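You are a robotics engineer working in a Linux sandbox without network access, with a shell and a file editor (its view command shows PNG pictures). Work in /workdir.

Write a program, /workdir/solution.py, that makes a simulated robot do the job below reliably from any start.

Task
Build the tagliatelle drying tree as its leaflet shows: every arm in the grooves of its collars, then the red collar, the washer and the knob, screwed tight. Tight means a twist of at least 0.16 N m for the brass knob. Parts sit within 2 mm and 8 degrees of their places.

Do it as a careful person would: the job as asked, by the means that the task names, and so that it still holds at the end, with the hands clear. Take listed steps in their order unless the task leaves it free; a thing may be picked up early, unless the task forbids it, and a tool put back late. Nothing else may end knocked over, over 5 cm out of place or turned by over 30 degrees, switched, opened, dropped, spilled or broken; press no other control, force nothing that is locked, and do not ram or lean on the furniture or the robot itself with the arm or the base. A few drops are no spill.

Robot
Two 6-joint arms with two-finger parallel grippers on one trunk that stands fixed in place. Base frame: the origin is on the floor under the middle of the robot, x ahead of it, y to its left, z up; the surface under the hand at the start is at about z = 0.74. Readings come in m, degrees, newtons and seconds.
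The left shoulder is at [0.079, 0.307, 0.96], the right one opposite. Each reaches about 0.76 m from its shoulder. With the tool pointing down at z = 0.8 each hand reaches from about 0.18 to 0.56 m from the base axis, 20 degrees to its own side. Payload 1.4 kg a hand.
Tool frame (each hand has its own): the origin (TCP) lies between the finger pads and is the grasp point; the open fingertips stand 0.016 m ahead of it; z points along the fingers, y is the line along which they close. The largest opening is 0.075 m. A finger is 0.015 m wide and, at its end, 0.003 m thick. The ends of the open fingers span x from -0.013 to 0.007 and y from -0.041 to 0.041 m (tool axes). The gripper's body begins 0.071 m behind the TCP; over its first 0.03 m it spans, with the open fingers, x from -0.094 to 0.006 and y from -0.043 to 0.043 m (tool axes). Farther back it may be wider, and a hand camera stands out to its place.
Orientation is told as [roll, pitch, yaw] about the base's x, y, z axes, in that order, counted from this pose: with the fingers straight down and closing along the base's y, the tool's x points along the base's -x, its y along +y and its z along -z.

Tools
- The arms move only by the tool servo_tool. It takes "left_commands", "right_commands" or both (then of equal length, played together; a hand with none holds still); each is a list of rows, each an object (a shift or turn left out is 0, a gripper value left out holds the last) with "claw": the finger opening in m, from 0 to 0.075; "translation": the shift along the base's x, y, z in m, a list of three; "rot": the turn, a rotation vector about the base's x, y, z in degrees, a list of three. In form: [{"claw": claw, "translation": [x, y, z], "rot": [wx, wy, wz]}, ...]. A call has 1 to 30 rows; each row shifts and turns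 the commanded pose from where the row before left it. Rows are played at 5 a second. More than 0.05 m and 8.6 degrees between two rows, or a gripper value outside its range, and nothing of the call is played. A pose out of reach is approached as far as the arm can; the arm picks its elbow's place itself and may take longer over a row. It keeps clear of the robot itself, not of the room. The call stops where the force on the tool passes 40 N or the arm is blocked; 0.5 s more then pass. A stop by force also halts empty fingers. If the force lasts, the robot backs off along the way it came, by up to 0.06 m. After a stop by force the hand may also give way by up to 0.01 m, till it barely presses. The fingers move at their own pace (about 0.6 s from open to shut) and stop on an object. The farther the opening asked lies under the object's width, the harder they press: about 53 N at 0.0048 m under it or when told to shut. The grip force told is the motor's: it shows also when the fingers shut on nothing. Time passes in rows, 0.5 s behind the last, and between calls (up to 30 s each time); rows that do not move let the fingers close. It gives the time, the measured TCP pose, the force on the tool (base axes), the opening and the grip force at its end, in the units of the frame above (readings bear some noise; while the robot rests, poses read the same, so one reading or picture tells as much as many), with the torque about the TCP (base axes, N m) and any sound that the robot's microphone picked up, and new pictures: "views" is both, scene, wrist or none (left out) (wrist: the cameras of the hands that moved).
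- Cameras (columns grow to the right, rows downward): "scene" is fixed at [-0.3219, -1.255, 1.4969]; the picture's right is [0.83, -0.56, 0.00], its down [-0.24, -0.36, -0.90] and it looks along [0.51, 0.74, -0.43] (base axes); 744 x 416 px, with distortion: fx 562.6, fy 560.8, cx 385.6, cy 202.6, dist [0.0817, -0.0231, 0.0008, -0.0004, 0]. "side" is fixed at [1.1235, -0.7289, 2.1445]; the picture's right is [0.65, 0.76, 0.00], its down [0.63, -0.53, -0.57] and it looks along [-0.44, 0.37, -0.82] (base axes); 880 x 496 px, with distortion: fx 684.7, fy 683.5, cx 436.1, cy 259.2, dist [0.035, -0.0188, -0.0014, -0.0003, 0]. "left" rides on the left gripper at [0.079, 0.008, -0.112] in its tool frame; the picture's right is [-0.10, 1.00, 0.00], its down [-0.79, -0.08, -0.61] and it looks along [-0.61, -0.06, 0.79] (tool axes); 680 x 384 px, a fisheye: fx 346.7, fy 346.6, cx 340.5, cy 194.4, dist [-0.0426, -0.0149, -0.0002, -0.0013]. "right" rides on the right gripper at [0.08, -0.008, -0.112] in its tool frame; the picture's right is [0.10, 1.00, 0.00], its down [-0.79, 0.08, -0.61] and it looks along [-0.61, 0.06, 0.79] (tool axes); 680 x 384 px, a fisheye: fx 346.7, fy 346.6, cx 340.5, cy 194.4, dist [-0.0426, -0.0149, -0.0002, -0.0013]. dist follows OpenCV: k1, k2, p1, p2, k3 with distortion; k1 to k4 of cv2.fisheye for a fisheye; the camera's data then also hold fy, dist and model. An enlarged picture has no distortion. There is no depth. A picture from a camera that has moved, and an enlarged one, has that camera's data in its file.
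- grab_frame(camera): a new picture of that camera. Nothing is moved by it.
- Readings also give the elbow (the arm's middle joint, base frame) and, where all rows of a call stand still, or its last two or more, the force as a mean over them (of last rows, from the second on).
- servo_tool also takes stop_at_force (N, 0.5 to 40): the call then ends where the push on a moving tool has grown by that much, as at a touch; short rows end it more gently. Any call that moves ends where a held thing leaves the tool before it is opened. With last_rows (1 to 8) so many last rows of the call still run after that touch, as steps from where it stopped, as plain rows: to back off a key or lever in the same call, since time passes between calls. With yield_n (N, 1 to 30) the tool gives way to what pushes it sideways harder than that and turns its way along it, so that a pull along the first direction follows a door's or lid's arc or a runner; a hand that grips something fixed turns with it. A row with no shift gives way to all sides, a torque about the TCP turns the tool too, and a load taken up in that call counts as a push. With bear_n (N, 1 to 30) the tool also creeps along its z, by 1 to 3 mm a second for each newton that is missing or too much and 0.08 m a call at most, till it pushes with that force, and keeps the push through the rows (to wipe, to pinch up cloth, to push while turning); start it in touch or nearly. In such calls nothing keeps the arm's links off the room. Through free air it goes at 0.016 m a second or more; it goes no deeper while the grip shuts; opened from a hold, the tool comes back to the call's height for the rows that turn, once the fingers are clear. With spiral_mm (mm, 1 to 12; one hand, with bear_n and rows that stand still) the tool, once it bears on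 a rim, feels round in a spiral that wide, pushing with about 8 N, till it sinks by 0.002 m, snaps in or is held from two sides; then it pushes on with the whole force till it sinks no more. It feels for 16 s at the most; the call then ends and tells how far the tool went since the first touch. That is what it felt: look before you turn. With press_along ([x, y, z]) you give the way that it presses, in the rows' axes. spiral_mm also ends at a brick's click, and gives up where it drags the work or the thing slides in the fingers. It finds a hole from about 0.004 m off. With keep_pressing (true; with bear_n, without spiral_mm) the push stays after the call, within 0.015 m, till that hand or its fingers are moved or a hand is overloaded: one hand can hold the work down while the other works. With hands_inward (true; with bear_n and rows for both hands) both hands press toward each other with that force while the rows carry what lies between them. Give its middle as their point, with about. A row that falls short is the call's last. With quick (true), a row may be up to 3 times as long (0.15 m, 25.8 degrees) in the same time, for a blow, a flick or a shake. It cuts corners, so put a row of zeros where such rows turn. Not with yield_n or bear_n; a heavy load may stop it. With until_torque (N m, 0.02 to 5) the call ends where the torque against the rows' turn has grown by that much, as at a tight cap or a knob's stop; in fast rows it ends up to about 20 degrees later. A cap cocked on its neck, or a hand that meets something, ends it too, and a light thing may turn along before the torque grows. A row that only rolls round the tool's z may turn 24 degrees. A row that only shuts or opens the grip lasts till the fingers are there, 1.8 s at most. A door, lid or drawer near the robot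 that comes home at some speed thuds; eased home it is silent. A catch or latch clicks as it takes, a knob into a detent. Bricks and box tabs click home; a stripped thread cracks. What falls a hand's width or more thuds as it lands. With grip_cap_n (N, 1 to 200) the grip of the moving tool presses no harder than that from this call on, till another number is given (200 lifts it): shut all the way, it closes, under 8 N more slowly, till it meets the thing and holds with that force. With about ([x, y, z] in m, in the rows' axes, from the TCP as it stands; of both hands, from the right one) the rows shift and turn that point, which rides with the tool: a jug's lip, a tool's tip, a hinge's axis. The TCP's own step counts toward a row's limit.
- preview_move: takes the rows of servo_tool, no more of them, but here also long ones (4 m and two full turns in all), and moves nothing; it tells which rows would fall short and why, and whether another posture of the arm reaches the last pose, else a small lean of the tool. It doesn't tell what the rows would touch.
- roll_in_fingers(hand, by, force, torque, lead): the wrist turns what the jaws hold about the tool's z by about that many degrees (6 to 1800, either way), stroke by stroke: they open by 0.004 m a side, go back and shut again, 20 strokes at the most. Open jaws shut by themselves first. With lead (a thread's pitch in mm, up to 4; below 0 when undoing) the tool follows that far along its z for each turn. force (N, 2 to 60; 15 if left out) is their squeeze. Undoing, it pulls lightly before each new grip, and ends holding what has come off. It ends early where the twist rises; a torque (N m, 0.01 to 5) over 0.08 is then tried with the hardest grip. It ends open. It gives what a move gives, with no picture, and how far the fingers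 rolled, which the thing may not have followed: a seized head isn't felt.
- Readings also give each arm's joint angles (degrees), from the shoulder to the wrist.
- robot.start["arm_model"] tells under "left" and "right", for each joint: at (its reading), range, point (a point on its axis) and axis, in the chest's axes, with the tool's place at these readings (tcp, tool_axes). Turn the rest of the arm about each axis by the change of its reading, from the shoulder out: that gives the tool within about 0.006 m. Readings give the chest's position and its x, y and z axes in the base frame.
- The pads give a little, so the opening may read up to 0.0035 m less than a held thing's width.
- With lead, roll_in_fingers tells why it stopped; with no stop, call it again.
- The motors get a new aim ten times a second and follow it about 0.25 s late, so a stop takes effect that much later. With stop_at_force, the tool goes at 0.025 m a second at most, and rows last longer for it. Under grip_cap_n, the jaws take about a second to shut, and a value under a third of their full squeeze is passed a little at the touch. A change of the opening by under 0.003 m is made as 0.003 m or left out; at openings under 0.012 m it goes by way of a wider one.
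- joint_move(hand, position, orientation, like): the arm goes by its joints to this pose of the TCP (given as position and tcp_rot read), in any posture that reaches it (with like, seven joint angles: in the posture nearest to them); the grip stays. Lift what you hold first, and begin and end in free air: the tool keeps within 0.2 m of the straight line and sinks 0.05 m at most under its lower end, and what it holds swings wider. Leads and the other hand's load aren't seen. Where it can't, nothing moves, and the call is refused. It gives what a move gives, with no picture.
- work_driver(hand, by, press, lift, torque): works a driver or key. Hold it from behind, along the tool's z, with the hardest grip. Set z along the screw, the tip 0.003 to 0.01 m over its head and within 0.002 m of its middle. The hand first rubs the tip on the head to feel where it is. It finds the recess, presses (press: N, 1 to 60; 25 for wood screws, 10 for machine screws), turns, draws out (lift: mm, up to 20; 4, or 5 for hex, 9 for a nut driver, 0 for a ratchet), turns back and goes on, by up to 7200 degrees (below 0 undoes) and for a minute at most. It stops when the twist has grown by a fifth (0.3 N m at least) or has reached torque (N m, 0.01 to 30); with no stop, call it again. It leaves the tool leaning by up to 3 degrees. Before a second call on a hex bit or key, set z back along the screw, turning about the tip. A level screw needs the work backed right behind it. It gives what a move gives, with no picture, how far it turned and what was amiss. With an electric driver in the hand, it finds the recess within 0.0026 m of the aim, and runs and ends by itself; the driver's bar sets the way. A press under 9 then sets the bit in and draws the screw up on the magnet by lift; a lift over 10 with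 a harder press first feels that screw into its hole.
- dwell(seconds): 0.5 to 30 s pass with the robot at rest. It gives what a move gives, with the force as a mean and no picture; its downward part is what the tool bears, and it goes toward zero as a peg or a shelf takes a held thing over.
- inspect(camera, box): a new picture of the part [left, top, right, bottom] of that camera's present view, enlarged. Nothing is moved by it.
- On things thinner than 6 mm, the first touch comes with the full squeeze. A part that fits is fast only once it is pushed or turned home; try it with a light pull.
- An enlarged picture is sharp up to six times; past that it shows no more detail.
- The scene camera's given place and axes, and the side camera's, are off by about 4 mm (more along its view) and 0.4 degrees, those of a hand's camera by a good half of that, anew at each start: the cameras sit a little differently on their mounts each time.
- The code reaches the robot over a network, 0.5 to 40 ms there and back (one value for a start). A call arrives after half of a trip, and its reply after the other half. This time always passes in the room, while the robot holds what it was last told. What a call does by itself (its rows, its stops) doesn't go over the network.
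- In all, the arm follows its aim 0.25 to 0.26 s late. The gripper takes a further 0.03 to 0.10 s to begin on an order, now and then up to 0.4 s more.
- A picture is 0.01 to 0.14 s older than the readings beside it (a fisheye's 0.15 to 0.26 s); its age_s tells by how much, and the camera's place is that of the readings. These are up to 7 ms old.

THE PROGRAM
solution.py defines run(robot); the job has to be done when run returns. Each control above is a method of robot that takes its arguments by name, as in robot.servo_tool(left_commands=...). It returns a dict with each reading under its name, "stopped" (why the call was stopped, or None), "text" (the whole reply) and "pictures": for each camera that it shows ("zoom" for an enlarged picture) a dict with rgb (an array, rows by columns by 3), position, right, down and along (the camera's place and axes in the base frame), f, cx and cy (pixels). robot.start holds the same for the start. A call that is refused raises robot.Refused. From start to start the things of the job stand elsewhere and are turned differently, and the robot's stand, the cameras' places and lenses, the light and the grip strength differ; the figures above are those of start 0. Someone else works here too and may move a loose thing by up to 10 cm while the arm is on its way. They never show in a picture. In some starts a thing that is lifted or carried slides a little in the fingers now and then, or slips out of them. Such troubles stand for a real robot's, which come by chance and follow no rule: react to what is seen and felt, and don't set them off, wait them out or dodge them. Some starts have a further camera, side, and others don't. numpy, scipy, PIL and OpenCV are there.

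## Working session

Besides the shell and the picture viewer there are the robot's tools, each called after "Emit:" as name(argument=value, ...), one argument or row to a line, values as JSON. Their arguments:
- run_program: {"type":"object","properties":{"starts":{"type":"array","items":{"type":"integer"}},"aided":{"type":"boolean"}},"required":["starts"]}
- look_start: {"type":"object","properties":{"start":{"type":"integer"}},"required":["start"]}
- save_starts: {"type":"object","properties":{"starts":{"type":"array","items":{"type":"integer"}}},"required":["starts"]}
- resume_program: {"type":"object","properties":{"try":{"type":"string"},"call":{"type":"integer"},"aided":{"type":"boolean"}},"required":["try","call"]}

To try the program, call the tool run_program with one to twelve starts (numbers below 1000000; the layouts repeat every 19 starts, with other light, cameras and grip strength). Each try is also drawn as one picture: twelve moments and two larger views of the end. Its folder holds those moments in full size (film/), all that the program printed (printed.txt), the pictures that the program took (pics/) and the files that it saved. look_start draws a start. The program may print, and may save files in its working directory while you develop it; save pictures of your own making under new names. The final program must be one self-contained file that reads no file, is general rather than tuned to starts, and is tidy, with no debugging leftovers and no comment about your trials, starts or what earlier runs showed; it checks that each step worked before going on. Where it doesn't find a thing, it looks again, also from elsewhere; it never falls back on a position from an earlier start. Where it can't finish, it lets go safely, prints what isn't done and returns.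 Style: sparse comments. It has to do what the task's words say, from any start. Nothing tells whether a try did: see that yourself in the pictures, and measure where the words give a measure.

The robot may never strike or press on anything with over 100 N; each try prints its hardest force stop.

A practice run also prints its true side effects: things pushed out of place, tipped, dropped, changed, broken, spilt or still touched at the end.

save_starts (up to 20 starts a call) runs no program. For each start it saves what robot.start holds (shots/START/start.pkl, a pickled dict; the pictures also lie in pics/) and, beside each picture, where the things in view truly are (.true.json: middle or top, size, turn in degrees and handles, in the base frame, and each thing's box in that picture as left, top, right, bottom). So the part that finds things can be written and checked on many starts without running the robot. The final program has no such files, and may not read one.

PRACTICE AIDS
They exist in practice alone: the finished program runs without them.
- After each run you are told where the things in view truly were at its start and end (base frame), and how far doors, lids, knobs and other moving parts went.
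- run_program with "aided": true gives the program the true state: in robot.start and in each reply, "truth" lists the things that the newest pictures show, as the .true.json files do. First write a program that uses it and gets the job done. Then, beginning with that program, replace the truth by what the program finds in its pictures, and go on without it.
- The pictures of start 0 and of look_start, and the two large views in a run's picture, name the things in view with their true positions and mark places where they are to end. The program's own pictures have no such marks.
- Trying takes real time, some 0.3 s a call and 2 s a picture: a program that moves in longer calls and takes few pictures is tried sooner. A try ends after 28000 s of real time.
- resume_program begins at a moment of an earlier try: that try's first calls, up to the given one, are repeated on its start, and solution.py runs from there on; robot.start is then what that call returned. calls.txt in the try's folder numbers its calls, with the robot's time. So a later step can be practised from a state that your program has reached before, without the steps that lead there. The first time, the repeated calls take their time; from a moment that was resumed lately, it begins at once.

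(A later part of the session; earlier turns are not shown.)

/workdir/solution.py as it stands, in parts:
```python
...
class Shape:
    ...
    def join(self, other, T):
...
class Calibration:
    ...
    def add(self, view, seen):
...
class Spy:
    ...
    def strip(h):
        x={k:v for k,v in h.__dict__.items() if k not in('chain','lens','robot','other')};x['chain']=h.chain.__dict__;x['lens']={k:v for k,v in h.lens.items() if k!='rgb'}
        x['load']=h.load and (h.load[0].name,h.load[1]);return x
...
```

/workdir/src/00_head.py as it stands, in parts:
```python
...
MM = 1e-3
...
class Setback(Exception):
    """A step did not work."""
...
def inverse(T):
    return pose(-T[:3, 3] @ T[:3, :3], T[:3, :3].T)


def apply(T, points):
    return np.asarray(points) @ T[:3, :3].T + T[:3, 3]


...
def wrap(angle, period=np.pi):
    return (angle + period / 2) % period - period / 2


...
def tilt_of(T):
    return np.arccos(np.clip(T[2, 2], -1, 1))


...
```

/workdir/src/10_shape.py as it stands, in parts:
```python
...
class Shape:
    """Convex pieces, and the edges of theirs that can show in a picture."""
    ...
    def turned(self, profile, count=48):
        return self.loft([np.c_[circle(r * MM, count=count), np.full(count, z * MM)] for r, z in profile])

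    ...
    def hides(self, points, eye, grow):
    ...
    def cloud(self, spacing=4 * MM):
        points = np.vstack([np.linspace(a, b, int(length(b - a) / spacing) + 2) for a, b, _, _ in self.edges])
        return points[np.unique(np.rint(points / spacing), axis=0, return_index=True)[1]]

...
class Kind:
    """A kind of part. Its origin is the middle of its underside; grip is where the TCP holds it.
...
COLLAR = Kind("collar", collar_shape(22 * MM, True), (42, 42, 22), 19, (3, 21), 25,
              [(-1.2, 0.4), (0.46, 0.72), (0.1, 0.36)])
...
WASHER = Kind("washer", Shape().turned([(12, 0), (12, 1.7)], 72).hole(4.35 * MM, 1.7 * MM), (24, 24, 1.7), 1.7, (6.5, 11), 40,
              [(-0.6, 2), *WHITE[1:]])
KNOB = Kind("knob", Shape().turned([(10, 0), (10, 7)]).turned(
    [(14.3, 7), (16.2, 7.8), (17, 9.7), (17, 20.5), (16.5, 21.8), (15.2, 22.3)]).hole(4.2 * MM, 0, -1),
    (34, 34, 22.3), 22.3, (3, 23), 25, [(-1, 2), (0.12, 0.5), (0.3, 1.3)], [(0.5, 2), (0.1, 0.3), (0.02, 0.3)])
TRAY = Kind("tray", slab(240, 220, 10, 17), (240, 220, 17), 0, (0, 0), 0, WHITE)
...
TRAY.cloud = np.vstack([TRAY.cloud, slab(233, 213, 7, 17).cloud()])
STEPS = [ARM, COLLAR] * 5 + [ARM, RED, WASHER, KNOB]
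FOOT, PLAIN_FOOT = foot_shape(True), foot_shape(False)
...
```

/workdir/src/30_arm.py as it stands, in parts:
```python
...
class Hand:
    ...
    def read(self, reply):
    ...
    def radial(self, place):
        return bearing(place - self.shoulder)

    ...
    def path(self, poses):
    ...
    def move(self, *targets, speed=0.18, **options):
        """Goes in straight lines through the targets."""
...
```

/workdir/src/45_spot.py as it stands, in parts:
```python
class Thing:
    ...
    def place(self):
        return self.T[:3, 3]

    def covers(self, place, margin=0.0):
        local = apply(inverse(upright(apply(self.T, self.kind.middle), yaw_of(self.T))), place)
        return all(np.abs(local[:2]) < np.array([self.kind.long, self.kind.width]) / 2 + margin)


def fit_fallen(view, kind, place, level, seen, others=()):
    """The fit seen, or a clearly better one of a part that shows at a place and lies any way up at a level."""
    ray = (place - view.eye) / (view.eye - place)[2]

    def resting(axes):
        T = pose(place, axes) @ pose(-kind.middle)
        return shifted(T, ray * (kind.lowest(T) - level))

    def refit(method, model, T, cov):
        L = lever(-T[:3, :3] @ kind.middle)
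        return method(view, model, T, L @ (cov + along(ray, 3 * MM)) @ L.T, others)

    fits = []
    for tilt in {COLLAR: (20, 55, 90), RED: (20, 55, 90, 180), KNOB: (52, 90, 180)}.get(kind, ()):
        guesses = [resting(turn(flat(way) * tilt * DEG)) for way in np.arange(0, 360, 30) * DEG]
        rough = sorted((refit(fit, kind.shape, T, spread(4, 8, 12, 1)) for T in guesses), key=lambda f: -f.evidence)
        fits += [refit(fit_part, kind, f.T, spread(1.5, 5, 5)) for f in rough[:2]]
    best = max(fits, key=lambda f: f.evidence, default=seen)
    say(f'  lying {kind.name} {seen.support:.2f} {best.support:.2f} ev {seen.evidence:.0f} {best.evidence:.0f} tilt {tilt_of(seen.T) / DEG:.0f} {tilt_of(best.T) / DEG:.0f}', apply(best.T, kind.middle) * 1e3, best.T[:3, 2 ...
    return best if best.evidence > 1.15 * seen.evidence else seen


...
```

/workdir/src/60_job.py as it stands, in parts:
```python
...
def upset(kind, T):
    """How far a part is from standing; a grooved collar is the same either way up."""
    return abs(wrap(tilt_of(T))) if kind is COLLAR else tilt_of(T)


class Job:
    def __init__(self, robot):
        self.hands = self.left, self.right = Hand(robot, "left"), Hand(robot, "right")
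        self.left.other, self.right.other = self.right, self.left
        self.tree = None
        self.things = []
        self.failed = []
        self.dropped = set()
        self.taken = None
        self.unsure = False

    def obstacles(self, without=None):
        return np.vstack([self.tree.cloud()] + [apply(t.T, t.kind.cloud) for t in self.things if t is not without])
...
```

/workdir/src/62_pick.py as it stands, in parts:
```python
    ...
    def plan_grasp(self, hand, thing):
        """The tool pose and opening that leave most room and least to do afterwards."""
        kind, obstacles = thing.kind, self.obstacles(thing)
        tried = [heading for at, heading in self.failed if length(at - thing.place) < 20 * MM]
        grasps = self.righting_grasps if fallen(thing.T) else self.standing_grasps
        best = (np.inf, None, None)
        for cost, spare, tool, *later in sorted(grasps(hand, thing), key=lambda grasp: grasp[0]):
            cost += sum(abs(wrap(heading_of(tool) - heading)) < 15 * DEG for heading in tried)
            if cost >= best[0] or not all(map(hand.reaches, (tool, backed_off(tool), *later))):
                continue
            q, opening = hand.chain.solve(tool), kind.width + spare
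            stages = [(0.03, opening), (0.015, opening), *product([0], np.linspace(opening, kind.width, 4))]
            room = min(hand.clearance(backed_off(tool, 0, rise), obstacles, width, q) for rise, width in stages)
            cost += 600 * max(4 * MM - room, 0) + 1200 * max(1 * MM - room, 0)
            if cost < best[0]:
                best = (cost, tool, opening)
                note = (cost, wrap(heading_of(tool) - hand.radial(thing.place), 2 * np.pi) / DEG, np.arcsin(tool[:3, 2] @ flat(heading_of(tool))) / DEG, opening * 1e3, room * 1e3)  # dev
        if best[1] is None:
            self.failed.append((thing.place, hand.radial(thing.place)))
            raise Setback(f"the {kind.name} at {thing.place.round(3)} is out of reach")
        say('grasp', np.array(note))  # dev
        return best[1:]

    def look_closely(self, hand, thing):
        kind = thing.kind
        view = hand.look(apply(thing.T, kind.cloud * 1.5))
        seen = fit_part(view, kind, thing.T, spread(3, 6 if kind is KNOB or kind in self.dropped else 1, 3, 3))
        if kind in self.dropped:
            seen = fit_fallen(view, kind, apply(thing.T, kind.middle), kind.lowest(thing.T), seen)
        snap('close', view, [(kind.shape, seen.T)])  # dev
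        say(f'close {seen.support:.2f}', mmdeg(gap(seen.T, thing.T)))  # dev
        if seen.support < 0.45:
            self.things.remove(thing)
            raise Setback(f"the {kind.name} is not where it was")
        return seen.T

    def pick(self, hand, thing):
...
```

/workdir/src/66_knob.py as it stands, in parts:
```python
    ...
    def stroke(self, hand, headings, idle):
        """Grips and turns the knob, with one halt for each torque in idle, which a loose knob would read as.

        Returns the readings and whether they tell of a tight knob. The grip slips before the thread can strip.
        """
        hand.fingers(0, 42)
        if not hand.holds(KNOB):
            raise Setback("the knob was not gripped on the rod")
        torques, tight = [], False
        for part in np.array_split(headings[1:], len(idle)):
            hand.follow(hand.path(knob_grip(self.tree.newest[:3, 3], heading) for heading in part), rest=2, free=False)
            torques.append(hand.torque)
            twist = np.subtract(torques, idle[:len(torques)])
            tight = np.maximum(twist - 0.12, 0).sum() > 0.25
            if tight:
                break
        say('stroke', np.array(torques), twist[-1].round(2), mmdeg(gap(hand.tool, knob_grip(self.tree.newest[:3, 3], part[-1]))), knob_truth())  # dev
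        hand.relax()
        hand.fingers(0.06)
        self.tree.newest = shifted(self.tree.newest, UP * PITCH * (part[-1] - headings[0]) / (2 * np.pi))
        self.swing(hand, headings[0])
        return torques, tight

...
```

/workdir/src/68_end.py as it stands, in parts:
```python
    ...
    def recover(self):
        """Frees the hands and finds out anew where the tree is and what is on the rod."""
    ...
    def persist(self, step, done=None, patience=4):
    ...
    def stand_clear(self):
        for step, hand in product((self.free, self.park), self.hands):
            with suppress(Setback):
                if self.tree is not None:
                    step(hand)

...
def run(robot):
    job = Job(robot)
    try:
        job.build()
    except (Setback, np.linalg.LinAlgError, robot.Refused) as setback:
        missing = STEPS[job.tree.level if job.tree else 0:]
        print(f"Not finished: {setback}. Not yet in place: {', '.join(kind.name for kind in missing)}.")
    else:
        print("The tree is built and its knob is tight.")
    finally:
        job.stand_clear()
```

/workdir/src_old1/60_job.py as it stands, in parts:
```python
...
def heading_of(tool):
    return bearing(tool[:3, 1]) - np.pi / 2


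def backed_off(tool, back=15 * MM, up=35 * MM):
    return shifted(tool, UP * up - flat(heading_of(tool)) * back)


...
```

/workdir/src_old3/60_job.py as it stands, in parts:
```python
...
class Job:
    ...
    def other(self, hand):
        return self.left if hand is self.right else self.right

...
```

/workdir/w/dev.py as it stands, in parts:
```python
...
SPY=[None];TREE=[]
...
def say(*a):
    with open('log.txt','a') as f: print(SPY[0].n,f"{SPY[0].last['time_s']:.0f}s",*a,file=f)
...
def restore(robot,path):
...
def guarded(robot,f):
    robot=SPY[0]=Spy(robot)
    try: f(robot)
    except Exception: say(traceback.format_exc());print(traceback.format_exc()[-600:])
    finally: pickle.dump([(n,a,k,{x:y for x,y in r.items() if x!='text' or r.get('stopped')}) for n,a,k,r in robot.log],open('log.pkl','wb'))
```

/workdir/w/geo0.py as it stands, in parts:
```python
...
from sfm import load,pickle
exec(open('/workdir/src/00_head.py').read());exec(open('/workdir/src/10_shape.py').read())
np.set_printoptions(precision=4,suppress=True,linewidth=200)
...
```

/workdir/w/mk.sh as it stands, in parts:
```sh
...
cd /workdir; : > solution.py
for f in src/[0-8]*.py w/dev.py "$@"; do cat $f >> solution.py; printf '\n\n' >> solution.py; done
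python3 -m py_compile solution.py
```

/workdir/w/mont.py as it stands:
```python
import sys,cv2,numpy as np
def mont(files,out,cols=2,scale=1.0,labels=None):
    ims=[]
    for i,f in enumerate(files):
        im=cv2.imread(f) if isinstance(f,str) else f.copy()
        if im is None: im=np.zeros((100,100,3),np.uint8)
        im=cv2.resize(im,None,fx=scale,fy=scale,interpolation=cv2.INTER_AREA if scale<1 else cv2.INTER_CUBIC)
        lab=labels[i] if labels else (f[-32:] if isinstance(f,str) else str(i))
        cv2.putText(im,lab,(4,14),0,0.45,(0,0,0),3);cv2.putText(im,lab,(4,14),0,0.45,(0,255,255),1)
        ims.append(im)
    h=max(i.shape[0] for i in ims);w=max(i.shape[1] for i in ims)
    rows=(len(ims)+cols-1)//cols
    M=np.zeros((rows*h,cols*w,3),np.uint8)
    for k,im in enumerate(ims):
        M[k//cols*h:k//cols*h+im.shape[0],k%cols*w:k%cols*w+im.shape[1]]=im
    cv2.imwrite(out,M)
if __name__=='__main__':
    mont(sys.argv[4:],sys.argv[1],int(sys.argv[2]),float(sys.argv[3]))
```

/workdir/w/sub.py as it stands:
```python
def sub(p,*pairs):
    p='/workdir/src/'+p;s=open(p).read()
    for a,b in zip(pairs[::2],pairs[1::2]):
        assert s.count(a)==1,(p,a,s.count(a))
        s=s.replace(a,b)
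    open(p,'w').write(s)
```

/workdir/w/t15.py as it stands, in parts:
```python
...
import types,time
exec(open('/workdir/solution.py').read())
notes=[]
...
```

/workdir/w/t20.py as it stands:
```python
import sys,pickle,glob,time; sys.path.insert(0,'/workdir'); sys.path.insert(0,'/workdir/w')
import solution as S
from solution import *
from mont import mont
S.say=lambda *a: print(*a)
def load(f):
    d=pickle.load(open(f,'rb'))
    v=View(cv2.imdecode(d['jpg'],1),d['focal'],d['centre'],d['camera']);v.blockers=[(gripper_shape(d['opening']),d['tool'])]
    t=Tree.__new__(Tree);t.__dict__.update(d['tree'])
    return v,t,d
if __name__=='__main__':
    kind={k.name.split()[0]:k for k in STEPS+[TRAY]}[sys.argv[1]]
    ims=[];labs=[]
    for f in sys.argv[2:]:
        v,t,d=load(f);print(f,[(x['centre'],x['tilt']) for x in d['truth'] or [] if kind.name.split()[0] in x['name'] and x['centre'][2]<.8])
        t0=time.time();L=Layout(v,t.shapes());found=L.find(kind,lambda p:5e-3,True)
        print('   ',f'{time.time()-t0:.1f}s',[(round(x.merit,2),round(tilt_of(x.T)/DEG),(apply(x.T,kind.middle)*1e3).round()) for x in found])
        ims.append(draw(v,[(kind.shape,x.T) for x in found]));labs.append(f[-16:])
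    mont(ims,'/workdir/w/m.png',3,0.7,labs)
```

```bash
cd /workdir; grep -A22 "^626 .*DEVDROP" runs/041_start32/log.txt | cut -c1-170; d=runs/041_start32/dbg; e=runs/041_start35/dbg; g=runs/041_start39/dbg; ls $d | grep "^06[345]" | tr '\n' ' '; ls $e | grep "^066" | tr '\n' ' '; ls $g | grep "^06[12]" | tr '\n' ' '; python3 w/mont.py w/m.png 3 0.66 $(ls $d/06[34]*survey* | head -2) $d/0644_close.jpg $(ls $e/066[0-5]*survey* | tail -1) $e/0665_close.jpg $(ls $g/061*survey* | head -1)
```

```text
626 1582s DEVDROP 12 washer 6 [ 0.44 -0.28  0.9 ] [('wide', [0.415, -0.279, 0.746], 0.745, -27.0, 0)]
626 1582s SETBACK dev drop
633 1590s check tree 0.72 [-0.36 -0.96 -0.49] [('marble', [0.515, -0.048, 0.876], 0.74, -86.0, 0)]
633 1590s turn 0.71 0.71 0.2
635 1594s top 0.36 trunk 0.76 above 2.64 yaw 65.3 off 0.0 [ 0.16  0.16  1.14 -1.06  2.61 -0.02] | TRUE red above -16 off ideal -29 tilt 0
638 1605s top 0.30 trunk 0.69 above 2.72 yaw 65.2 off -0.0 [ 0.21 -0.03  1.21  0.65  2.51 -0.14] | TRUE red above -16 off ideal -29 tilt 0
640 1611s   lying washer 0.67 0.67 ev 47 47 tilt 0 0 [ 415.59 -273.82  741.33] [ 0.01 -0.    1.  ]
640 1611s survey t0.66 w0.60 k0.47
642 1616s   lying washer 0.60 0.60 ev 43 43 tilt 0 0 [ 414.36 -274.06  744.82] [ 0.   -0.01  1.  ]
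642 1616s   lying washer 0.35 0.35 ev -21 -21 tilt 0 0 [ 467.94 -275.72  714.02] [ 0. -0.  1.]
642 1616s survey t0.64 w0.54 k0.79
642 1616s grasp [  0.57 -10.    34.    46.     3.36]
644 1622s   lying washer 0.39 0.39 ev -105 -105 tilt 16 16 [ 411.95 -273.48  747.72] [-0.03 -0.27  0.96]
644 1622s close 0.39 [-1.75  0.89  1.83 15.12 -2.    0.65]
644 1622s SETBACK the washer is not where it was
651 1631s check tree 0.72 [ 0.14 -0.94 -1.25] [('marble', [0.515, -0.048, 0.876], 0.74, -86.0, 0)]
651 1631s turn 0.73 0.71 0.1
653 1636s   lying washer 0.65 0.65 ev 41 41 tilt 0 0 [ 416.22 -275.21  741.3 ] [ 0.01 -0.01  1.  ]
653 1636s survey t0.65 w0.58 k0.52
655 1640s   lying washer 0.60 0.60 ev 46 46 tilt 0 0 [ 413.68 -274.14  745.23] [-0. -0.  1.]
655 1640s   lying washer 0.32 0.32 ev -30 -30 tilt 1 1 [ 458.6  -275.71  726.35] [ 0.01 -0.01  1.  ]
655 1640s survey t0.65 w0.54 k0.78
655 1640s grasp [  0.5  -10.    34.    46.     3.47]
0633_checktree.jpg 0635_top.jpg 0638_top.jpg 0640_survey.jpg 0642_survey.jpg 0644_close.jpg 0651_checktree.jpg 0653_survey.jpg 0655_survey.jpg 0657_close.jpg 0661_survey.jpg 0663_survey.jpg 0665_close.jpg 0611_top.jpg 0613_survey.jpg 0615_survey.jpg 0617_survey.jpg 0619_survey.jpg 0621_survey.jpg 0623_survey.jpg 0625_survey.jpg 0627_survey.jpg 0629_survey.jpg 
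```

View /workdir/w/m.png

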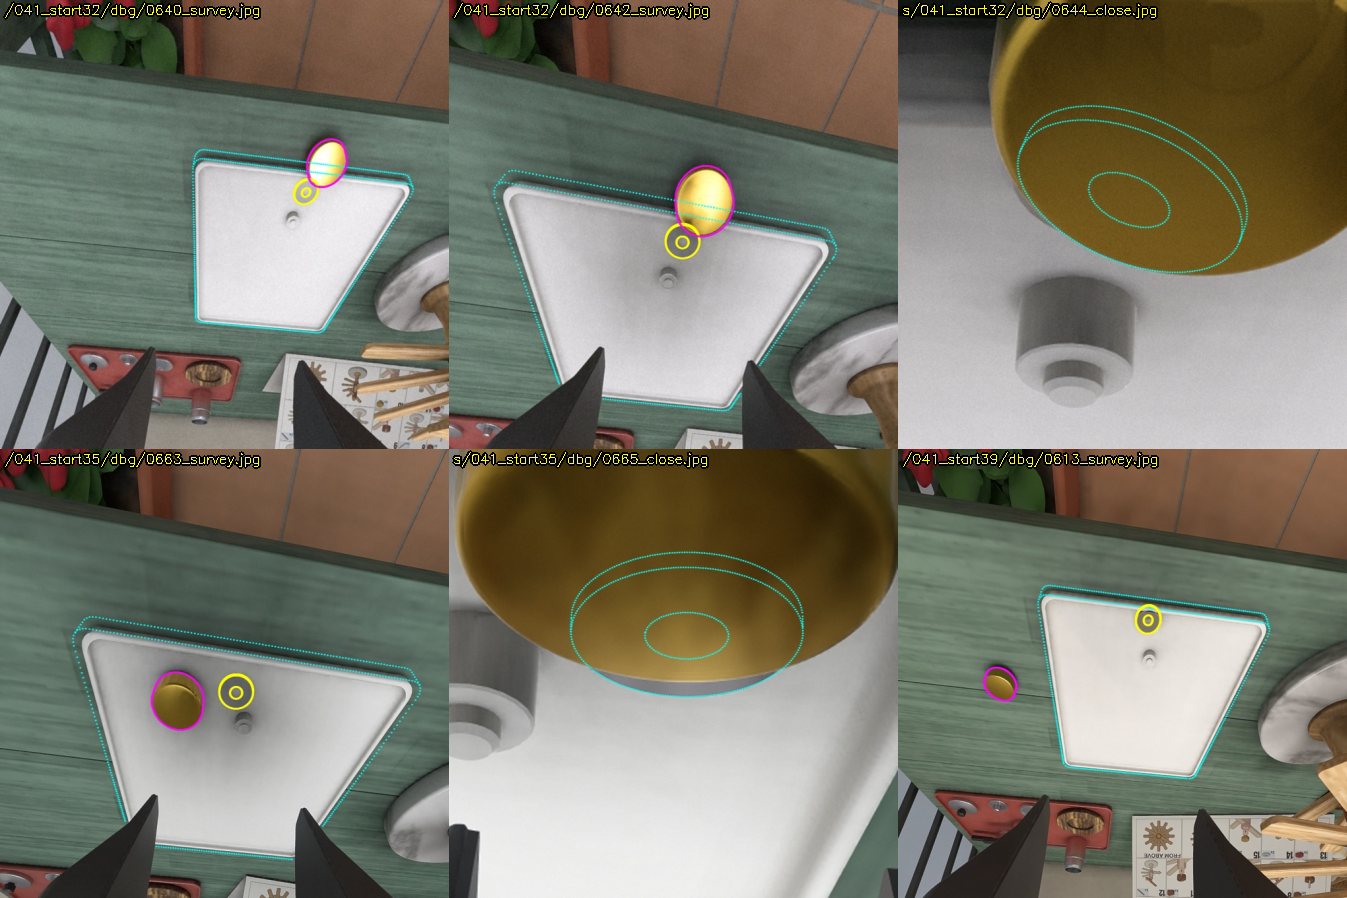

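```bash
cd /workdir; grep -A34 "^599 .*DEVDROP" runs/041_start39/log.txt | cut -c1-150 | tail -28; grep -A45 "^674 .*SETBACK" runs/041_start29/log.txt | cut -c1-170 | grep -v "survey\|turn\|check tree"; grep -B12 "^775 .*SETBACK" runs/041_start29/log.txt | cut -c1-170;  grep -A22 "^176 .*DEVDROP" runs/041_start41/log.txt | cut -c1-170 | grep -v "turn\|check tree"
```

```text
613 1427s survey t0.72 w0.56 k0.88
615 1432s   lying washer 0.45 0.45 ev 2 2 tilt 0 0 [ 397.6  -334.15  753.41] [-0.  0.  1.]
615 1432s survey t0.66 k0.81
617 1436s   lying washer 0.63 0.63 ev 42 42 tilt 0 0 [ 406.06 -334.42  738.42] [ 0.   -0.01  1.  ]
617 1436s survey t0.69 w0.57 k0.88
619 1441s   lying washer 0.46 0.46 ev 4 4 tilt 0 0 [ 395.66 -334.13  756.43] [0. 0. 1.]
619 1441s survey t0.66 w0.29 k0.82
621 1446s   lying washer 0.64 0.64 ev 44 44 tilt 0 0 [ 405.57 -334.    739.52] [ 0. -0.  1.]
621 1446s survey t0.73 w0.58 k0.88
623 1450s   lying washer 0.45 0.45 ev 2 2 tilt 0 0 [ 396.06 -334.    755.92] [ 0. -0.  1.]
623 1450s survey t0.65 k0.80
625 1455s   lying washer 0.61 0.61 ev 36 36 tilt 0 0 [ 402.22 -334.5   747.74] [0.01 0.   1.  ]
625 1455s survey t0.66 w0.54 k0.88
627 1459s   lying washer 0.48 0.48 ev 10 10 tilt 1 1 [ 415.31 -334.45  726.75] [0.02 0.   1.  ]
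627 1459s survey t0.67 k0.81
629 1464s   lying washer 0.64 0.64 ev 44 44 tilt 0 0 [ 404.35 -334.29  741.61] [ 0. -0.  1.]
629 1464s survey t0.74 w0.58 k0.88
631 1468s   lying washer 0.48 0.48 ev 7 7 tilt 1 1 [ 414.74 -334.56  728.22] [0.02 0.   1.  ]
631 1468s survey t0.67 k0.80
633 1473s   lying washer 0.62 0.62 ev 38 38 tilt 0 0 [ 402.9  -333.63  742.78] [0. 0. 1.]
633 1473s survey t0.68 w0.56 k0.88
635 1477s   lying washer 0.47 0.47 ev 6 6 tilt 0 0 [ 395.47 -333.89  756.01] [-0.  0.  1.]
635 1477s survey t0.67 k0.80
637 1482s   lying washer 0.61 0.61 ev 38 38 tilt 0 0 [ 403.4  -334.06  742.89] [ 0.01 -0.    1.  ]
637 1482s survey t0.71 w0.55 k0.88
639 1486s   lying washer 0.49 0.49 ev 12 12 tilt 1 1 [ 413.89 -334.34  730.04] [0.02 0.   1.  ]
639 1486s survey t0.67 k0.82
641 1491s   lying washer 0.62 0.62 ev 41 41 tilt 1 1 [ 392.29 -335.62  761.67] [-0.01  0.    1.  ]
674 1590s SETBACK the right hand fell short: stopped in row 5 (right hand): the held thing left the tool; the commanded pose is now the measured one
689 1619s top 0.31 trunk 0.77 above 7.62 yaw 37.5 off 1.0 [ 0.39  1.01  0.62 -0.1   0.32  0.97] | TRUE wide above -3 off ideal 18 tilt 0
692 1630s top 0.36 trunk 0.78 above 8.37 yaw 35.9 off -0.6 [ 0.35  0.39  1.37  0.79  0.6  -0.58] | TRUE wide above -3 off ideal 18 tilt 0
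694 1635s   lying knob 0.94 0.85 ev 88 146 tilt 1 180 [ 425.66 -242.88  750.36] [ 0.01  0.01 -1.  ]
696 1640s   lying knob 0.92 0.75 ev 117 153 tilt 3 179 [ 424.27 -243.04  753.23] [ 0.01  0.   -1.  ]
696 1640s grasp [ 7.11 20.   52.   56.   11.04]
698 1651s   lying knob 0.69 0.67 ev 536 493 tilt 180 180 [ 422.09 -243.13  754.31] [ 0.  0. -1.]
698 1651s close 0.69 [-2.17 -0.17  0.92  0.01  0.47  1.23]
702 1659s gripped 0.0333 [-0.59 -0.25 -1.38 -0.21  0.13  0.09]
704 1661s load 0.71 [ 0.94  0.06 -0.7  -0.24 -0.14  1.84] tilt 178.2 open 0.0333
704 1661s stand up [ 0.43 -0.25  0.74] -59.99999999999999 -35.0 93.42092040168181
713 1692s   lying knob 0.49 0.85 ev 11 131 tilt 7 93 [ 421.17 -258.09  759.35] [-0.61  0.79 -0.05]
713 1692s grasp [  1.62 -57.28  52.    56.     7.36]
716 1707s   lying knob 0.92 0.91 ev 624 622 tilt 92 92 [ 418.65 -256.65  761.62] [-0.61  0.79 -0.04]
716 1707s close 0.92 [-1.11  1.74 -0.85 -0.05  1.5   0.05]
720 1717s gripped 0.0145 [0.   0.31 0.06 0.32 0.28 0.09]
721 1718s SETBACK the knob was not gripped
731 1737s   lying knob 0.72 0.80 ev 67 146 tilt 19 90 [ 433.11 -276.65  758.7 ] [ 0.89  0.46 -0.  ]
731 1737s grasp [  2.08  24.69 -20.5   56.    13.56]
734 1751s   lying knob 0.72 0.71 ev 607 597 tilt 91 91 [ 430.04 -275.84  760.86] [ 0.89  0.46 -0.01]
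734 1751s close 0.72 [-1.24  1.03 -0.94 -2.78 -0.93 -0.14]
738 1760s gripped 0.0328 [-1.7   0.74 -0.94 -0.02  0.32  0.25]
740 1761s load 0.73 [-0.42  0.15  0.7  -0.01 -0.06  0.26] tilt 90.4 open 0.0328
740 1761s stand up [ 0.43 -0.28  0.76] 0.0 52.0 17.69470283919714
748 1784s   lying knob 0.91 0.91 ev 120 120 tilt 3 3 [ 425.23 -280.4   757.97] [-0.05 -0.02  1.  ]
748 1784s grasp [ 0.    0.   42.   56.   32.02]
750 1791s   lying knob 0.85 0.41 ev 645 -86 tilt 0 47 [ 421.62 -281.11  760.04] [0.72 0.09 0.68]
750 1791s close 0.85 [-0.49 -0.41  0.01  0.18  2.56  1.16]
752 1798s gripped 0.0328 [-0.76  1.75 -1.05  0.19 -0.14  0.24]
754 1799s load 0.86 [-0.96 -0.08 -0.25 -0.36  0.52 -1.17] tilt 2.0 open 0.0328
759 1818s load 0.87 [ 1.17 -0.   -2.79  0.32 -2.66  0.09] tilt 3.0 open 0.0325
759 1818s   rod 0.72 0.80 [ 0.46 -0.69 -0.04] [0.24 0.42 0.87]
760 1818s   rod 0.75 0.85 [ 0.7  -1.15 -2.01] [ 0.52 -0.59  0.84]
760 1818s side 0.81 depth 0.49 rise 0.29 hole [-2.36  3.98  7.69]
762 1823s load 0.87 [ 0.05 -0.02 -0.01  0.06 -0.09 -0.19] tilt 2.1 open 0.0325
762 1823s   rod 0.70 0.73 [-0.46  0.66  0.02] [ 0.08 -0.25  0.  ]
763 1823s   rod 0.74 0.80 [ 0.76 -1.31 -1.99] [-0.    0.09  0.07]
765 1827s load 0.86 [ 0.09 -0.02 -0.05 -0.01  0.05 -0.41] tilt 3.5 open 0.0325
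765 1827s   rod 0.75 0.81 [-0.75  1.13 -0.12] [ 0.04 -0.37 -0.  ]
766 1827s   rod 0.73 0.77 [ 1.08 -0.88 -1.55] [0.02 0.04 0.12]
766 1827s side 0.83 depth -0.31 rise 0.08 hole [-0.89 -1.4   3.92]
768 1832s load 0.88 [ 0.15  0.02  0.02 -0.13 -0.27  0.06] tilt 3.6 open 0.0325
768 1832s   rod 0.70 0.80 [-0.33  0.67 -0.31] [ 0.01 -0.37 -0.  ]
769 1832s   rod 0.76 0.76 [ 1.12 -1.03 -1.92] [-0.04  0.15  0.04]
769 1832s side 0.86 depth -0.56 rise 0.15 hole [-1.18  0.14  4.11]
771 1836s load 0.86 [ 0.03 -0.02 -0.04  0.07  0.04 -0.22] tilt 3.6 open 0.0325
771 1836s   rod 0.74 0.81 [-0.13  0.59 -0.33] [ 0.04 -0.36  0.05]
772 1836s   rod 0.75 0.81 [ 0.98 -0.72 -1.59] [ 0.38 -0.45  0.64]
772 1836s side 0.84 depth -0.39 rise -0.65 hole [-1.08 -0.03  3.7 ]
775 1846s SETBACK the right hand cannot reach [ 0.48 -0.01  1.04]
176 433s DEVDROP 2 arm 4 [0.38 0.05 0.83] []
176 433s SETBACK dev drop
186 452s top 0.32 trunk 0.83 above 1.57 yaw -48.3 off 3.6 [ 0.01  0.01  0.07 -0.07 -0.36  3.64] | TRUE grooved above -19 off ideal -30 tilt 0
189 468s top 0.33 trunk 0.80 above -0.88 yaw -48.1 off 3.8 [ 0.14  0.32 -2.38  0.43  0.93  3.82] | TRUE grooved above -19 off ideal -30 tilt 0
191 477s   lying arm 0.93 0.93 ev 611 611 tilt 2 2 [475.47 168.41 762.37] [-0.   -0.03  1.  ]
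191 477s   lying arm 0.76 0.76 ev 274 274 tilt 1 1 [490.46 220.05 748.62] [0.01 0.01 1.  ]
191 477s   lying arm 0.86 0.86 ev 620 620 tilt 0 0 [455.    43.24 763.09] [ 0.01 -0.    1.  ]
191 477s   lying arm 0.84 0.84 ev 565 565 tilt 1 1 [477.58  72.45 763.21] [0.02 0.01 1.  ]
191 477s   lying collar 0.67 0.70 ev 91 110 tilt 0 68 [ 595.47 -393.27  756.95] [-0.29  0.88  0.37]
191 477s survey a0.74 a0.55 a0.62 a0.54 c0.59 w0.46 k0.37
191 477s grasp [ 7.71 32.24 42.   42.   -2.13]
193 492s   lying arm 0.91 0.91 ev 834 834 tilt 0 0 [454.92  44.25 761.73] [ 0.   -0.01  1.  ]
193 492s close 0.91 [-0.44  1.54 -0.16  0.1  -0.29  0.27]
197 498s gripped 0.0 [ 8.07 -1.77 11.24 -0.29 -2.61  0.87]
198 500s SETBACK the arm was not gripped
209 526s   lying arm 0.78 0.78 ev 481 481 tilt 2 2 [493.57  82.52 759.67] [ 0.04 -0.    1.  ]
209 526s   lying arm 0.86 0.86 ev 568 568 tilt 2 2 [482.09 169.29 761.69] [0.02 0.02 1.  ]
209 526s   lying arm 0.79 0.79 ev 456 456 tilt 3 3 [486.02 267.28 757.77] [ 0.01 -0.05  1.  ]
209 526s   lying arm 0.89 0.89 ev 401 401 tilt 2 2 [482.1  217.57 763.34] [ 0.03 -0.    1.  ]
```

```bash
cd /workdir; python3 - <<'E'
import sys; sys.path.insert(0,'w')
from sub import sub
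sub('10_shape.py',
'''STEPS = [''','''PEG = Kind("peg", Shape().turned([(7, -9), (7, 0)], 12), (14, 14, 0), 0, (0, 0), 0)
STEPS = [''')
sub('45_spot.py',
'''RED: (20, 55, 90, 180), KNOB''','''RED: (20, 55, 90, 180), WASHER: (20, 50), KNOB''',
'''    def covers(self''','''    def hides(self, points, eye):
        back = inverse(self.T)
        return self.kind.shape.hides(apply(back, points), apply(back, eye), 0) & (self.kind is not TRAY)

    def covers(self''')
sub('60_job.py',
'''    """How far a part is from standing; a grooved collar is the same either way up."""
    return abs(wrap(tilt_of(T))) if kind is COLLAR else tilt_of(T)
''','''    """How far a part is from standing; some are the same either way up."""
    return abs(wrap(tilt_of(T))) if kind in (COLLAR, WASHER) else tilt_of(T)
''')
sub('62_pick.py',
'''        best = (np.inf, None, None)
''','''        points, best = apply(thing.T, kind.cloud[::5]), (np.inf, -np.inf, None, None)
''',
'''            cost += 600 * max(4 * MM - room, 0) + 1200 * max(1 * MM - room, 0)
            if cost < best[0]:
                best = (cost, tool, opening)
''','''            eye = (backed_off(tool) @ hand.mount)[:3, 3]
            hidden = sum(other.hides(points, eye).mean() for other in self.things if other is not thing)
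            cost += 600 * max(4 * MM - room, 0) + 1200 * max(1 * MM - room, 0) + 5 * max(hidden - 0.2, 0)
            if cost < best[0]:
                best = (cost, room, tool, opening)
''',
'''        if best[1] is None:
            self.failed.append((thing.place, hand.radial(thing.place)))
            raise Setback(f"the {kind.name} at {thing.place.round(3)} is out of reach")
        say('grasp', np.array(note))  # dev
        return best[1:]
''','''        if best[2] is None or best[1] < -MM and not tried:
            self.failed.append((thing.place, np.nan))
            raise Setback(f"there is no way to the {kind.name} at {thing.place.round(3)}")
        say('grasp', np.array(note))  # dev
        return best[2:]
''',
'''        if seen.support < 0.45:
            self.things.remove(thing)
''','''        if seen.support < 0.45:
            self.things.remove(thing)
            self.failed.append((thing.place, heading_of(hand.tool)))
''',
'''        self.things.remove(thing)
        hand.move(backed_off(tool, 0, 25 * MM)''','''        self.things.remove(thing)
        if kind is WASHER and kind not in self.dropped:
            self.things.append(Thing(PEG, T, 1))
        hand.move(backed_off(tool, 0, 25 * MM)''')
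s=open('w/dev.py').read()
s=s.replace("STEPS+[TRAY]}","STEPS+[TRAY,PEG]}")
open('w/dev.py','w').write(s)
E
cat > w/x6.py <<'E'
def run(robot):
    def f(robot):
        n=CALL
        job=restore(robot,CP);SPY[0].n=n
        for h in job.hands: h.read(robot.start);h.aim=h.reading;h.adrift=True
        job.things.append(Thing(PEG,job.taken[1],1))
        job.recover();job.persist(job.add_part, lambda: job.tree.level > 12, 14)
    guarded(robot,f)
E
grep "picked12" runs/041_start{32,35,39}/log.txt; n=$(grep picked12 runs/041_start39/log.txt | head -1 | cut -d' ' -f1); echo "CALL=598;CP='/workdir/runs/041_start39/cp_$n.pkl'" > w/x7.py; w/mk.sh w/x6.py w/x7.py; sed -n 596,600p runs/041_start39/calls.txt; python3 w/t20.py washer runs/041_start39/views/061[3579]_survey.pkl | sed 's/np.float64//g'
```

```text
runs/041_start32/log.txt:624 1578s checkpoint picked12
runs/041_start35/log.txt:645 1565s checkpoint picked12
runs/041_start39/log.txt:597 1393s checkpoint picked12
596 1392.7 s servo_tool
597 1392.7 s inspect
598 1397.2 s servo_tool
599 1397.2 s inspect
600 1397.9 s servo_tool
runs/041_start39/views/0613_survey.pkl [([0.403, -0.337, 0.75], 160)]
  lying washer 0.62 0.74 ev 40 60 tilt 0 18 [ 404.57 -334.17  745.14] [0.31 0.01 0.95]
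    2.1s [((0.67), 18, array([ 402., -335.,  750.])), ((0.46), 0, array([ 782., -659.,  755.])), ((0.37), 1, array([745., -41., 746.]))]
runs/041_start39/views/0615_survey.pkl [([0.403, -0.337, 0.75], 160)]
  lying washer 0.46 0.68 ev 2 63 tilt 0 19 [ 404.58 -334.36  746.1 ] [ 0.32 -0.    0.95]
    2.7s [((0.61), 19, array([ 403., -334.,  750.]))]
runs/041_start39/views/0617_survey.pkl [([0.403, -0.337, 0.75], 160)]
  lying washer 0.63 0.70 ev 42 60 tilt 0 42 [ 397.93 -335.04  751.77] [-0.65 -0.12  0.75]
    2.1s [((0.63), 42, array([ 397., -335.,  754.])), ((0.43), 0, array([ 796., -668.,  746.]))]
runs/041_start39/views/0619_survey.pkl [([0.403, -0.337, 0.75], 160)]
  lying washer 0.46 0.71 ev 4 71 tilt 0 19 [ 404.46 -334.27  746.16] [0.32 0.01 0.95]
    2.9s [((0.63), 19, array([ 402., -334.,  750.])), ((0.29), 0, array([695., -76., 767.]))]
```

Emit:
resume_program(
  try="runs/041_start39",
  call=598,
  aided=true,
)

```text
start 39: the program ran to its end; ended at 1731 s after 147 calls; force stops 0; side effects: none; picture: runs/042_start39/film.png
truly, at the start (base frame, m): marble tree foot middle [0.473, -0.089, 0.876], turned 173.0 degrees; drying arm middle [0.537, 0.307, 0.761], turned 1.0 degrees; drying arm middle [0.538, 0.259, 0.761], turned 1.0 degrees; drying arm middle [0.539, 0.211, 0.761], turned 1.0 degrees; drying arm middle [0.54, 0.164, 0.761], turned 1.0 degrees; drying arm middle [0.541, 0.116, 0.761], turned 1.0 degrees; drying arm middle [0.541, 0.068, 0.761], turned 1.0 degrees; grooved collar middle [0.596, -0.333, 0.756], turned 49.0 degrees; grooved collar middle [0.67, -0.453, 0.751], turned 15.0 degrees; grooved collar middle [0.44, -0.255, 0.756], turned 93.0 degrees; grooved collar middle [0.51, -0.329, 0.756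], turned -15.0 degrees; grooved collar middle [0.494, -0.393, 0.756], turned 7.0 degrees; red top collar middle [0.535, -0.246, 0.752], turned 21.0 degrees; wide washer middle [0.438, -0.33, 0.755], turned -90.0 degrees; brass knob middle [0.487, -0.501, 0.751], turned -52.0 degrees; collar tray middle [0.51, -0.329, 0.748], turned -90.0 degrees
truly, at the end (base frame, m): marble tree foot middle [0.473, -0.089, 0.876], turned 173.0 degrees; drying arm middle [0.474, -0.09, 0.981], turned -37.0 degrees; drying arm middle [0.474, -0.089, 0.933], turned -97.0 degrees; drying arm middle [0.474, -0.09, 0.957], turned -68.0 degrees; drying arm middle [0.474, -0.089, 0.909], turned 54.0 degrees; drying arm middle [0.474, -0.089, 0.862], turned -6.0 degrees; drying arm middle [0.474, -0.089, 0.886], turned 23.0 degrees; grooved collar middle [0.474, -0.089, 0.921], turned 69.0 degrees; grooved collar middle [0.474, -0.089, 0.945], turned 98.0 degrees; grooved collar middle [0.474, -0.089, 0.874], turned -172.0 degrees; grooved collar middle [0.474, -0.089, 0.898], turned 39.0 degrees; grooved collar middle [0.474, -0.09, 0.969], turned -52.0 degrees; red top collar middle [0.474, -0.089, 0.99], turned -36.0 degrees; wide washer middle [0.474, -0.089, 0.998], turned -128.0 degrees; brass knob middle [0.487, -0.501, 0.751], turned -52.0 degrees; drying arm tray middle [0.539, 0.188, 0.748], turned -89.0 degrees
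```

```bash
cd /workdir; cut -c1-150 runs/042_start39/log.txt | grep -v "survey\|lying [crk]\|  rod\|check tree\|turn" | head -70
```

```text
613 1425s top 0.35 trunk 0.74 above 2.66 yaw -35.1 off 0.0 [ 0.23  0.14  1.16 -1.66  2.54  0.14] | TRUE red above -16 off ideal -29 tilt 0
616 1436s top 0.41 trunk 0.74 above 2.18 yaw -35.3 off -0.0 [0.15 0.03 0.68 0.47 3.12 0.  ] | TRUE red above -16 off ideal -29 tilt 0
618 1443s   lying washer 0.61 0.68 ev 38 57 tilt 0 46 [ 395.7  -335.01  755.54] [-0.71 -0.13  0.7 ]
620 1448s   lying washer 0.50 0.72 ev 12 72 tilt 1 19 [ 404.72 -334.31  746.57] [ 0.32 -0.    0.95]
620 1448s grasp [ 0.1   0.27 15.49 46.    4.48]
622 1454s   lying washer 0.71 0.71 ev 428 427 tilt 20 20 [ 402.47 -333.84  749.84] [0.34 0.   0.94]
622 1454s close 0.71 [-0.49  0.44  0.16 -0.35  0.75  0.17]
626 1462s gripped 0.021 [ 4.1   2.68  1.66  0.65 -1.01  0.1 ]
627 1463s   [stop stopped in row 4 (right hand): the held thing left the tool; the commanded pose is now the measured one ]
627 1463s SETBACK the right hand fell short: stopped in row 4 (right hand): the held thing left the tool; the commanded pose is now the measured one
642 1492s top 0.35 trunk 0.76 above 2.75 yaw -35.2 off 0.0 [ 0.25 -0.    1.25 -1.39  2.51  0.07] | TRUE red above -16 off ideal -29 tilt 0
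645 1502s top 0.40 trunk 0.76 above 2.18 yaw -35.3 off -0.0 [ 0.18 -0.24  0.68  0.1   3.19  0.03] | TRUE red above -16 off ideal -29 tilt 0
647 1509s   lying washer 0.56 0.91 ev 9 29 tilt 0 25 [ 788.18 -662.75  747.53] [ 0.36 -0.21  0.91]
647 1509s   lying washer 0.47 0.84 ev 4 60 tilt 0 64 [ 385.59 -335.8   757.03] [0.9  0.   0.43]
649 1516s   lying washer 0.67 0.68 ev 61 63 tilt 0 5 [ 406.47 -330.94  743.28] [-0.08 -0.02  1.  ]
649 1516s grasp [ 1.19 10.   34.   46.    4.4 ]
651 1524s   lying washer 0.50 0.66 ev 92 279 tilt 0 38 [ 377.94 -334.01  750.57] [0.62 0.01 0.78]
651 1524s close 0.66 [-27.55  -3.1    4.84   0.17  38.7    2.49]
651 1524s SETBACK there is no way to the washer at [ 0.38 -0.33  0.75]
660 1541s   lying washer 0.68 0.75 ev 60 62 tilt 0 57 [ 383.32 -327.69  762.44] [0.83 0.03 0.55]
660 1541s grasp [ 1.1   0.   34.   46.    4.55]
662 1548s   lying washer 0.50 0.71 ev 91 426 tilt 0 34 [ 383.07 -330.11  757.22] [0.56 0.01 0.83]
662 1548s close 0.71 [-21.2    1.39  11.47  -0.58  34.49   0.28]
662 1548s grasp [  7.79   6.33 -27.75  46.    -1.83]
664 1557s   lying washer 0.12 0.34 ev -573 -156 tilt 37 70 [ 389.49 -331.57  759.02] [0.94 0.   0.33]
664 1557s close 0.34 [ 6.1  -1.45  2.22 14.34 35.99 10.41]
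664 1557s SETBACK the washer is not where it was
673 1575s   lying washer 0.59 0.92 ev 12 35 tilt 1 29 [ 796.11 -664.99  742.37] [ 0.41 -0.27  0.87]
673 1575s   lying washer 0.48 0.81 ev 7 55 tilt 0 63 [ 385.8  -344.89  757.45] [0.89 0.02 0.45]
675 1582s   lying washer 0.66 0.66 ev 56 56 tilt 0 2 [ 405.96 -331.05  746.06] [-0.03  0.02  1.  ]
675 1582s grasp [ 1.19 10.   34.   46.    4.12]
677 1590s   lying washer 0.51 0.59 ev 102 127 tilt 0 38 [ 382.41 -333.22  748.59] [0.62 0.01 0.79]
677 1590s close 0.59 [-24.19  -2.2    2.87   0.17  38.45   1.57]
677 1590s grasp [ 9.94  6.63 15.75 46.   -2.47]
679 1596s   lying washer 0.74 0.74 ev 390 379 tilt 46 46 [ 387.99 -332.99  742.9 ] [0.72 0.01 0.7 ]
679 1596s close 0.74 [ 0.88 -0.   -0.84 -0.15  7.75  0.12]
679 1596s grasp [10.27  6.8   8.5  46.   -2.41]
681 1601s   lying washer 0.73 0.72 ev 367 309 tilt 52 52 [ 377.37 -336.19  760.28] [0.79 0.01 0.62]
681 1601s close 0.73 [ 1.36 -0.03  0.63 -0.06  5.93  0.08]
685 1609s gripped 0.0 [-0.47 -2.83  1.8  -0.81  0.22 -0.09]
686 1610s SETBACK the washer was not gripped
695 1624s   lying washer 0.69 0.79 ev 63 72 tilt 0 57 [ 387.73 -327.68  763.08] [0.84 0.03 0.55]
695 1624s grasp [ 1.19 10.   34.   46.    4.07]
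697 1631s   lying washer 0.48 0.55 ev 54 126 tilt 0 39 [ 390.84 -330.37  742.67] [ 0.62 -0.02  0.78]
697 1631s close 0.55 [-18.07   0.6   -3.02   1.27  38.4    0.33]
697 1631s grasp [ 10.55   3.48 -27.75  46.    -1.48]
699 1642s   lying washer 0.24 0.29 ev -360 -228 tilt 37 62 [ 399.54 -329.34  739.32] [ 0.8  -0.38  0.47]
699 1642s close 0.29 [ 8.55  1.34 -3.09 25.53 17.41 -6.08]
699 1642s SETBACK the washer is not where it was
708 1660s   lying washer 0.58 0.91 ev 11 29 tilt 1 25 [ 786.73 -661.07  747.83] [ 0.35 -0.22  0.91]
708 1660s   lying washer 0.41 0.81 ev -9 56 tilt 1 64 [ 386.83 -330.57  759.87] [0.9  0.01 0.44]
710 1667s   lying washer 0.66 0.68 ev 56 62 tilt 0 57 [ 408.99 -330.37  743.59] [-0.84 -0.01  0.55]
710 1667s grasp [ 2.39 10.   30.   46.    4.03]
712 1676s   lying washer 0.46 0.46 ev 20 15 tilt 0 0 [ 407.82 -330.45  745.99] [-0.  0.  1.]
712 1676s close 0.46 [-0.08 -0.08  0.12 -0.07  0.06 -0.04]
716 1684s gripped 0.021 [ 4.78 -0.91  2.42 -0.03 -1.07  0.17]
718 1686s load 0.87 [ 3.54  0.12 -0.32  0.37 -0.17 -0.05] tilt 0.6 open 0.0210
718 1686s checkpoint picked12
722 1699s load 0.91 [ 0.02 -0.03 -0.06  0.05  0.11 -0.2 ] tilt 2.0 open 0.0210
723 1699s side 0.88 depth 0.16 rise 0.22 hole [ 3.73 -0.27  9.33]
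725 1704s load 0.91 [ 0.11  0.   -0.08 -0.04 -0.01 -0.02] tilt 1.1 open 0.0210
726 1704s side 0.85 depth -0.06 rise 0.19 hole [ 0.05 -0.42  9.32]
728 1708s load 0.91 [-0.02  0.05  0.07  0.02 -0.05  0.16] tilt 1.1 open 0.0210
729 1708s side 0.85 depth -0.14 rise 0.16 hole [ 0.12 -0.51  9.28]
731 1712s load 0.90 [-0.06 -0.01  0.03  0.01  0.04  0.2 ] tilt 0.7 open 0.0210
732 1712s side 0.85 depth -0.20 rise -0.25 hole [-1.63 -0.66  8.64]
734 1717s load 0.90 [-0.   -0.    0.   -0.    0.01  0.13] tilt 0.7 open 0.0210
735 1717s side 0.83 depth -0.33 rise -0.26 hole [-1.58 -0.45  8.59]
737 1719s load 0.83 [ 0.1  -0.02 -0.06  0.08 -0.38  0.06] tilt 1.6 open 0.0210
738 1719s side 0.90 depth 0.85 rise 0.65 hole [  0.25  -0.35 -11.75]
```

```bash
cd /workdir; python3 - <<'E'
import sys; sys.path.insert(0,'w')
from sub import sub
sub('62_pick.py',
'''        if kind in self.dropped:
            seen = fit_fallen''','''        if kind is KNOB and kind in self.dropped:
            seen = fit_fallen''')
sub('60_job.py','''        self.unsure = False
''','''        self.unsure = False
        self.twist = 0.0
''')
sub('66_knob.py',
'''            if tight:
                break
        say('stroke\'''','''            if tight:
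                self.twist = twist.max()
                break
        say('stroke\'''')
sub('68_end.py','''print("The tree is built and its knob is tight.")''','''print(f"The tree is built; its knob took a twist of {job.twist:.2f} N m.")''',
'with suppress(Setback):','with suppress(Setback, np.linalg.LinAlgError):')
E
cat > w/final.py <<'E'
import glob,re,ast,sys
parts=[]
for f in sorted(glob.glob('/workdir/src/[0-8]*.py')):
    t=''.join(l for l in open(f) if not l.rstrip().endswith('# dev')).strip('\n')
    parts.append(('\n' if t.startswith('    ') else '\n\n')+t+'\n')
s=''.join(parts).lstrip('\n')
s=re.sub(r'\n{4,}','\n\n\n',s)
open('/workdir/solution.py','w').write(s)
tree=ast.parse(s)
import builtins,collections
used=collections.Counter();defined=set()
for n in ast.walk(tree):
    if isinstance(n,ast.Name):
        if isinstance(n.ctx,ast.Load): used[n.id]+=1
        else: defined.add(n.id)
    elif isinstance(n,ast.Attribute):
        if isinstance(n.ctx,ast.Load): used['.'+n.attr]+=1
        else: defined.add('.'+n.attr)
    elif isinstance(n,(ast.FunctionDef,ast.ClassDef)): defined.add(n.name)
    elif isinstance(n,ast.arg): defined.add(n.arg)
    elif isinstance(n,ast.alias): defined.add(n.asname or n.name)
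    elif isinstance(n,ast.ExceptHandler) and n.name: defined.add(n.name)
print('undefined',[u for u in used if u[0]!='.' and u not in defined and not hasattr(builtins,u)])
print('unused',[d for d in defined if not used[d] and not used['.'+d]])
for fn in ast.walk(tree):
    if isinstance(fn,ast.FunctionDef):
        st={n.id for n in ast.walk(fn) if isinstance(n,ast.Name) and isinstance(n.ctx,ast.Store)}|{a.arg for a in fn.args.args}
        ld={n.id for n in ast.walk(fn) if isinstance(n,ast.Name) and isinstance(n.ctx,ast.Load)}
        if st-ld-{'_','self'}: print('unused in',fn.name,st-ld-{'_','self'})
L=s.split('\n');print(len(L),'lines;',sum(len(l)>120 for l in L),'over 120')
if len(sys.argv)>1:
    for l in L:
        if len(l)>120: print(len(l),l)
E
python3 w/final.py v
```

```text
undefined []
unused ['_', '.rgb', '__init__']
2047 lines; 20 over 120
126 WASHER = Kind("washer", Shape().turned([(12, 0), (12, 1.7)], 72).hole(4.35 * MM, 1.7 * MM), (24, 24, 1.7), 1.7, (6.5, 11), 40,
130         mean = lambda image, mask: cv2.filter2D(image, -1, (mask / mask.sum()).astype(np.float32), borderType=cv2.BORDER_CONSTANT)
138                 turned = fit_widely(view, kind.shape, seen.T @ upright(UP * 0, np.pi / 2), cov + spread(8, 0, 0, 0), self.others, tries=3)
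128             target = hand.standpoint(place + (UP * height - flat(heading) * back) * MM, heading, lean * DEG, FOOT_CLOUD + place)
129             seen = max((tree.sight(view, shift=3), tree.sight(view, shift=6, place=spot_foot(view)[0])), key=lambda f: f.support)
121             target = hand.standpoint(tree.seat + UP * 70 * MM - flat(heading) * 45 * MM, heading, 40 * DEG, tree.cloud())
122             seen = fit_any_yaw(view, FOOT, tree.sight(view).T, jitter(view, tree.place, 0.5, 0.05) + spread(0.1, 0.02, 3))
127             return length(thing.place - self.tree.place) + 0.25 * (failures + fallen(thing.T)) + 4 * max(0.58 - thing.merit, 0)
121             headings, changes = [lengthwise, lengthwise - np.pi * np.sign(lengthwise - radial)], [(0, 0, 18), (0, 0, 10)]
123             yield left / (15 * DEG) + abs(wrap(heading - radial, 2 * np.pi)) / 2 + 100 * back - 50 * spare + 1, spare, tool
123             sigma = np.r_[slide * MM, side * MM, slide * MM, np.array([2 * side, pitch, side if kind is ARM else 3]) * DEG]
122             tool = shifted(tool, UP * (TABLE + self.floor(spot) + MM - min(kind.lowest(tool @ held), finger_level(tool))))
128             poses += [self.holding(hand, [*self.tree.place[:2], z], yaw) for z, yaw in np.linspace(now, station, count + 1)[1:]]
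122             roomy = lambda T: hand.clearance(shifted(T, -UP * 9 * MM), self.obstacles_below(), kind.width + 0.02) > 3 * MM
122                 options.append((left_over + 0.01 * (abs(wrap(heading + twist - radial)) + 2 * lean), heading, lean, hand))
122         for heading in sorted(headings, key=lambda heading: hidden(heading) + 0.2 * abs(heading - heading_of(hand.tool))):
121         first, last = self.nearest_yaw(hand, top, middle + 45 * DEG), self.nearest_yaw(hand, tree.tip, middle - 65 * DEG)
126             options.append((cost, pose(place, tool_axes(heading, lean * DEG)), way, apply(upright(T[:3, 3], out), ARM.cloud)))
134             if all(map(hand.reaches, (T, backed_off(before, 10 * MM, 35 * MM)))) and hand.clearance(before, tree.cloud(), 0) > 5 * MM:
127         poses = [knob_grip(place + UP * 6 * MM * np.sin(np.pi * share), start + (heading - start) * share) for share in shares]
```

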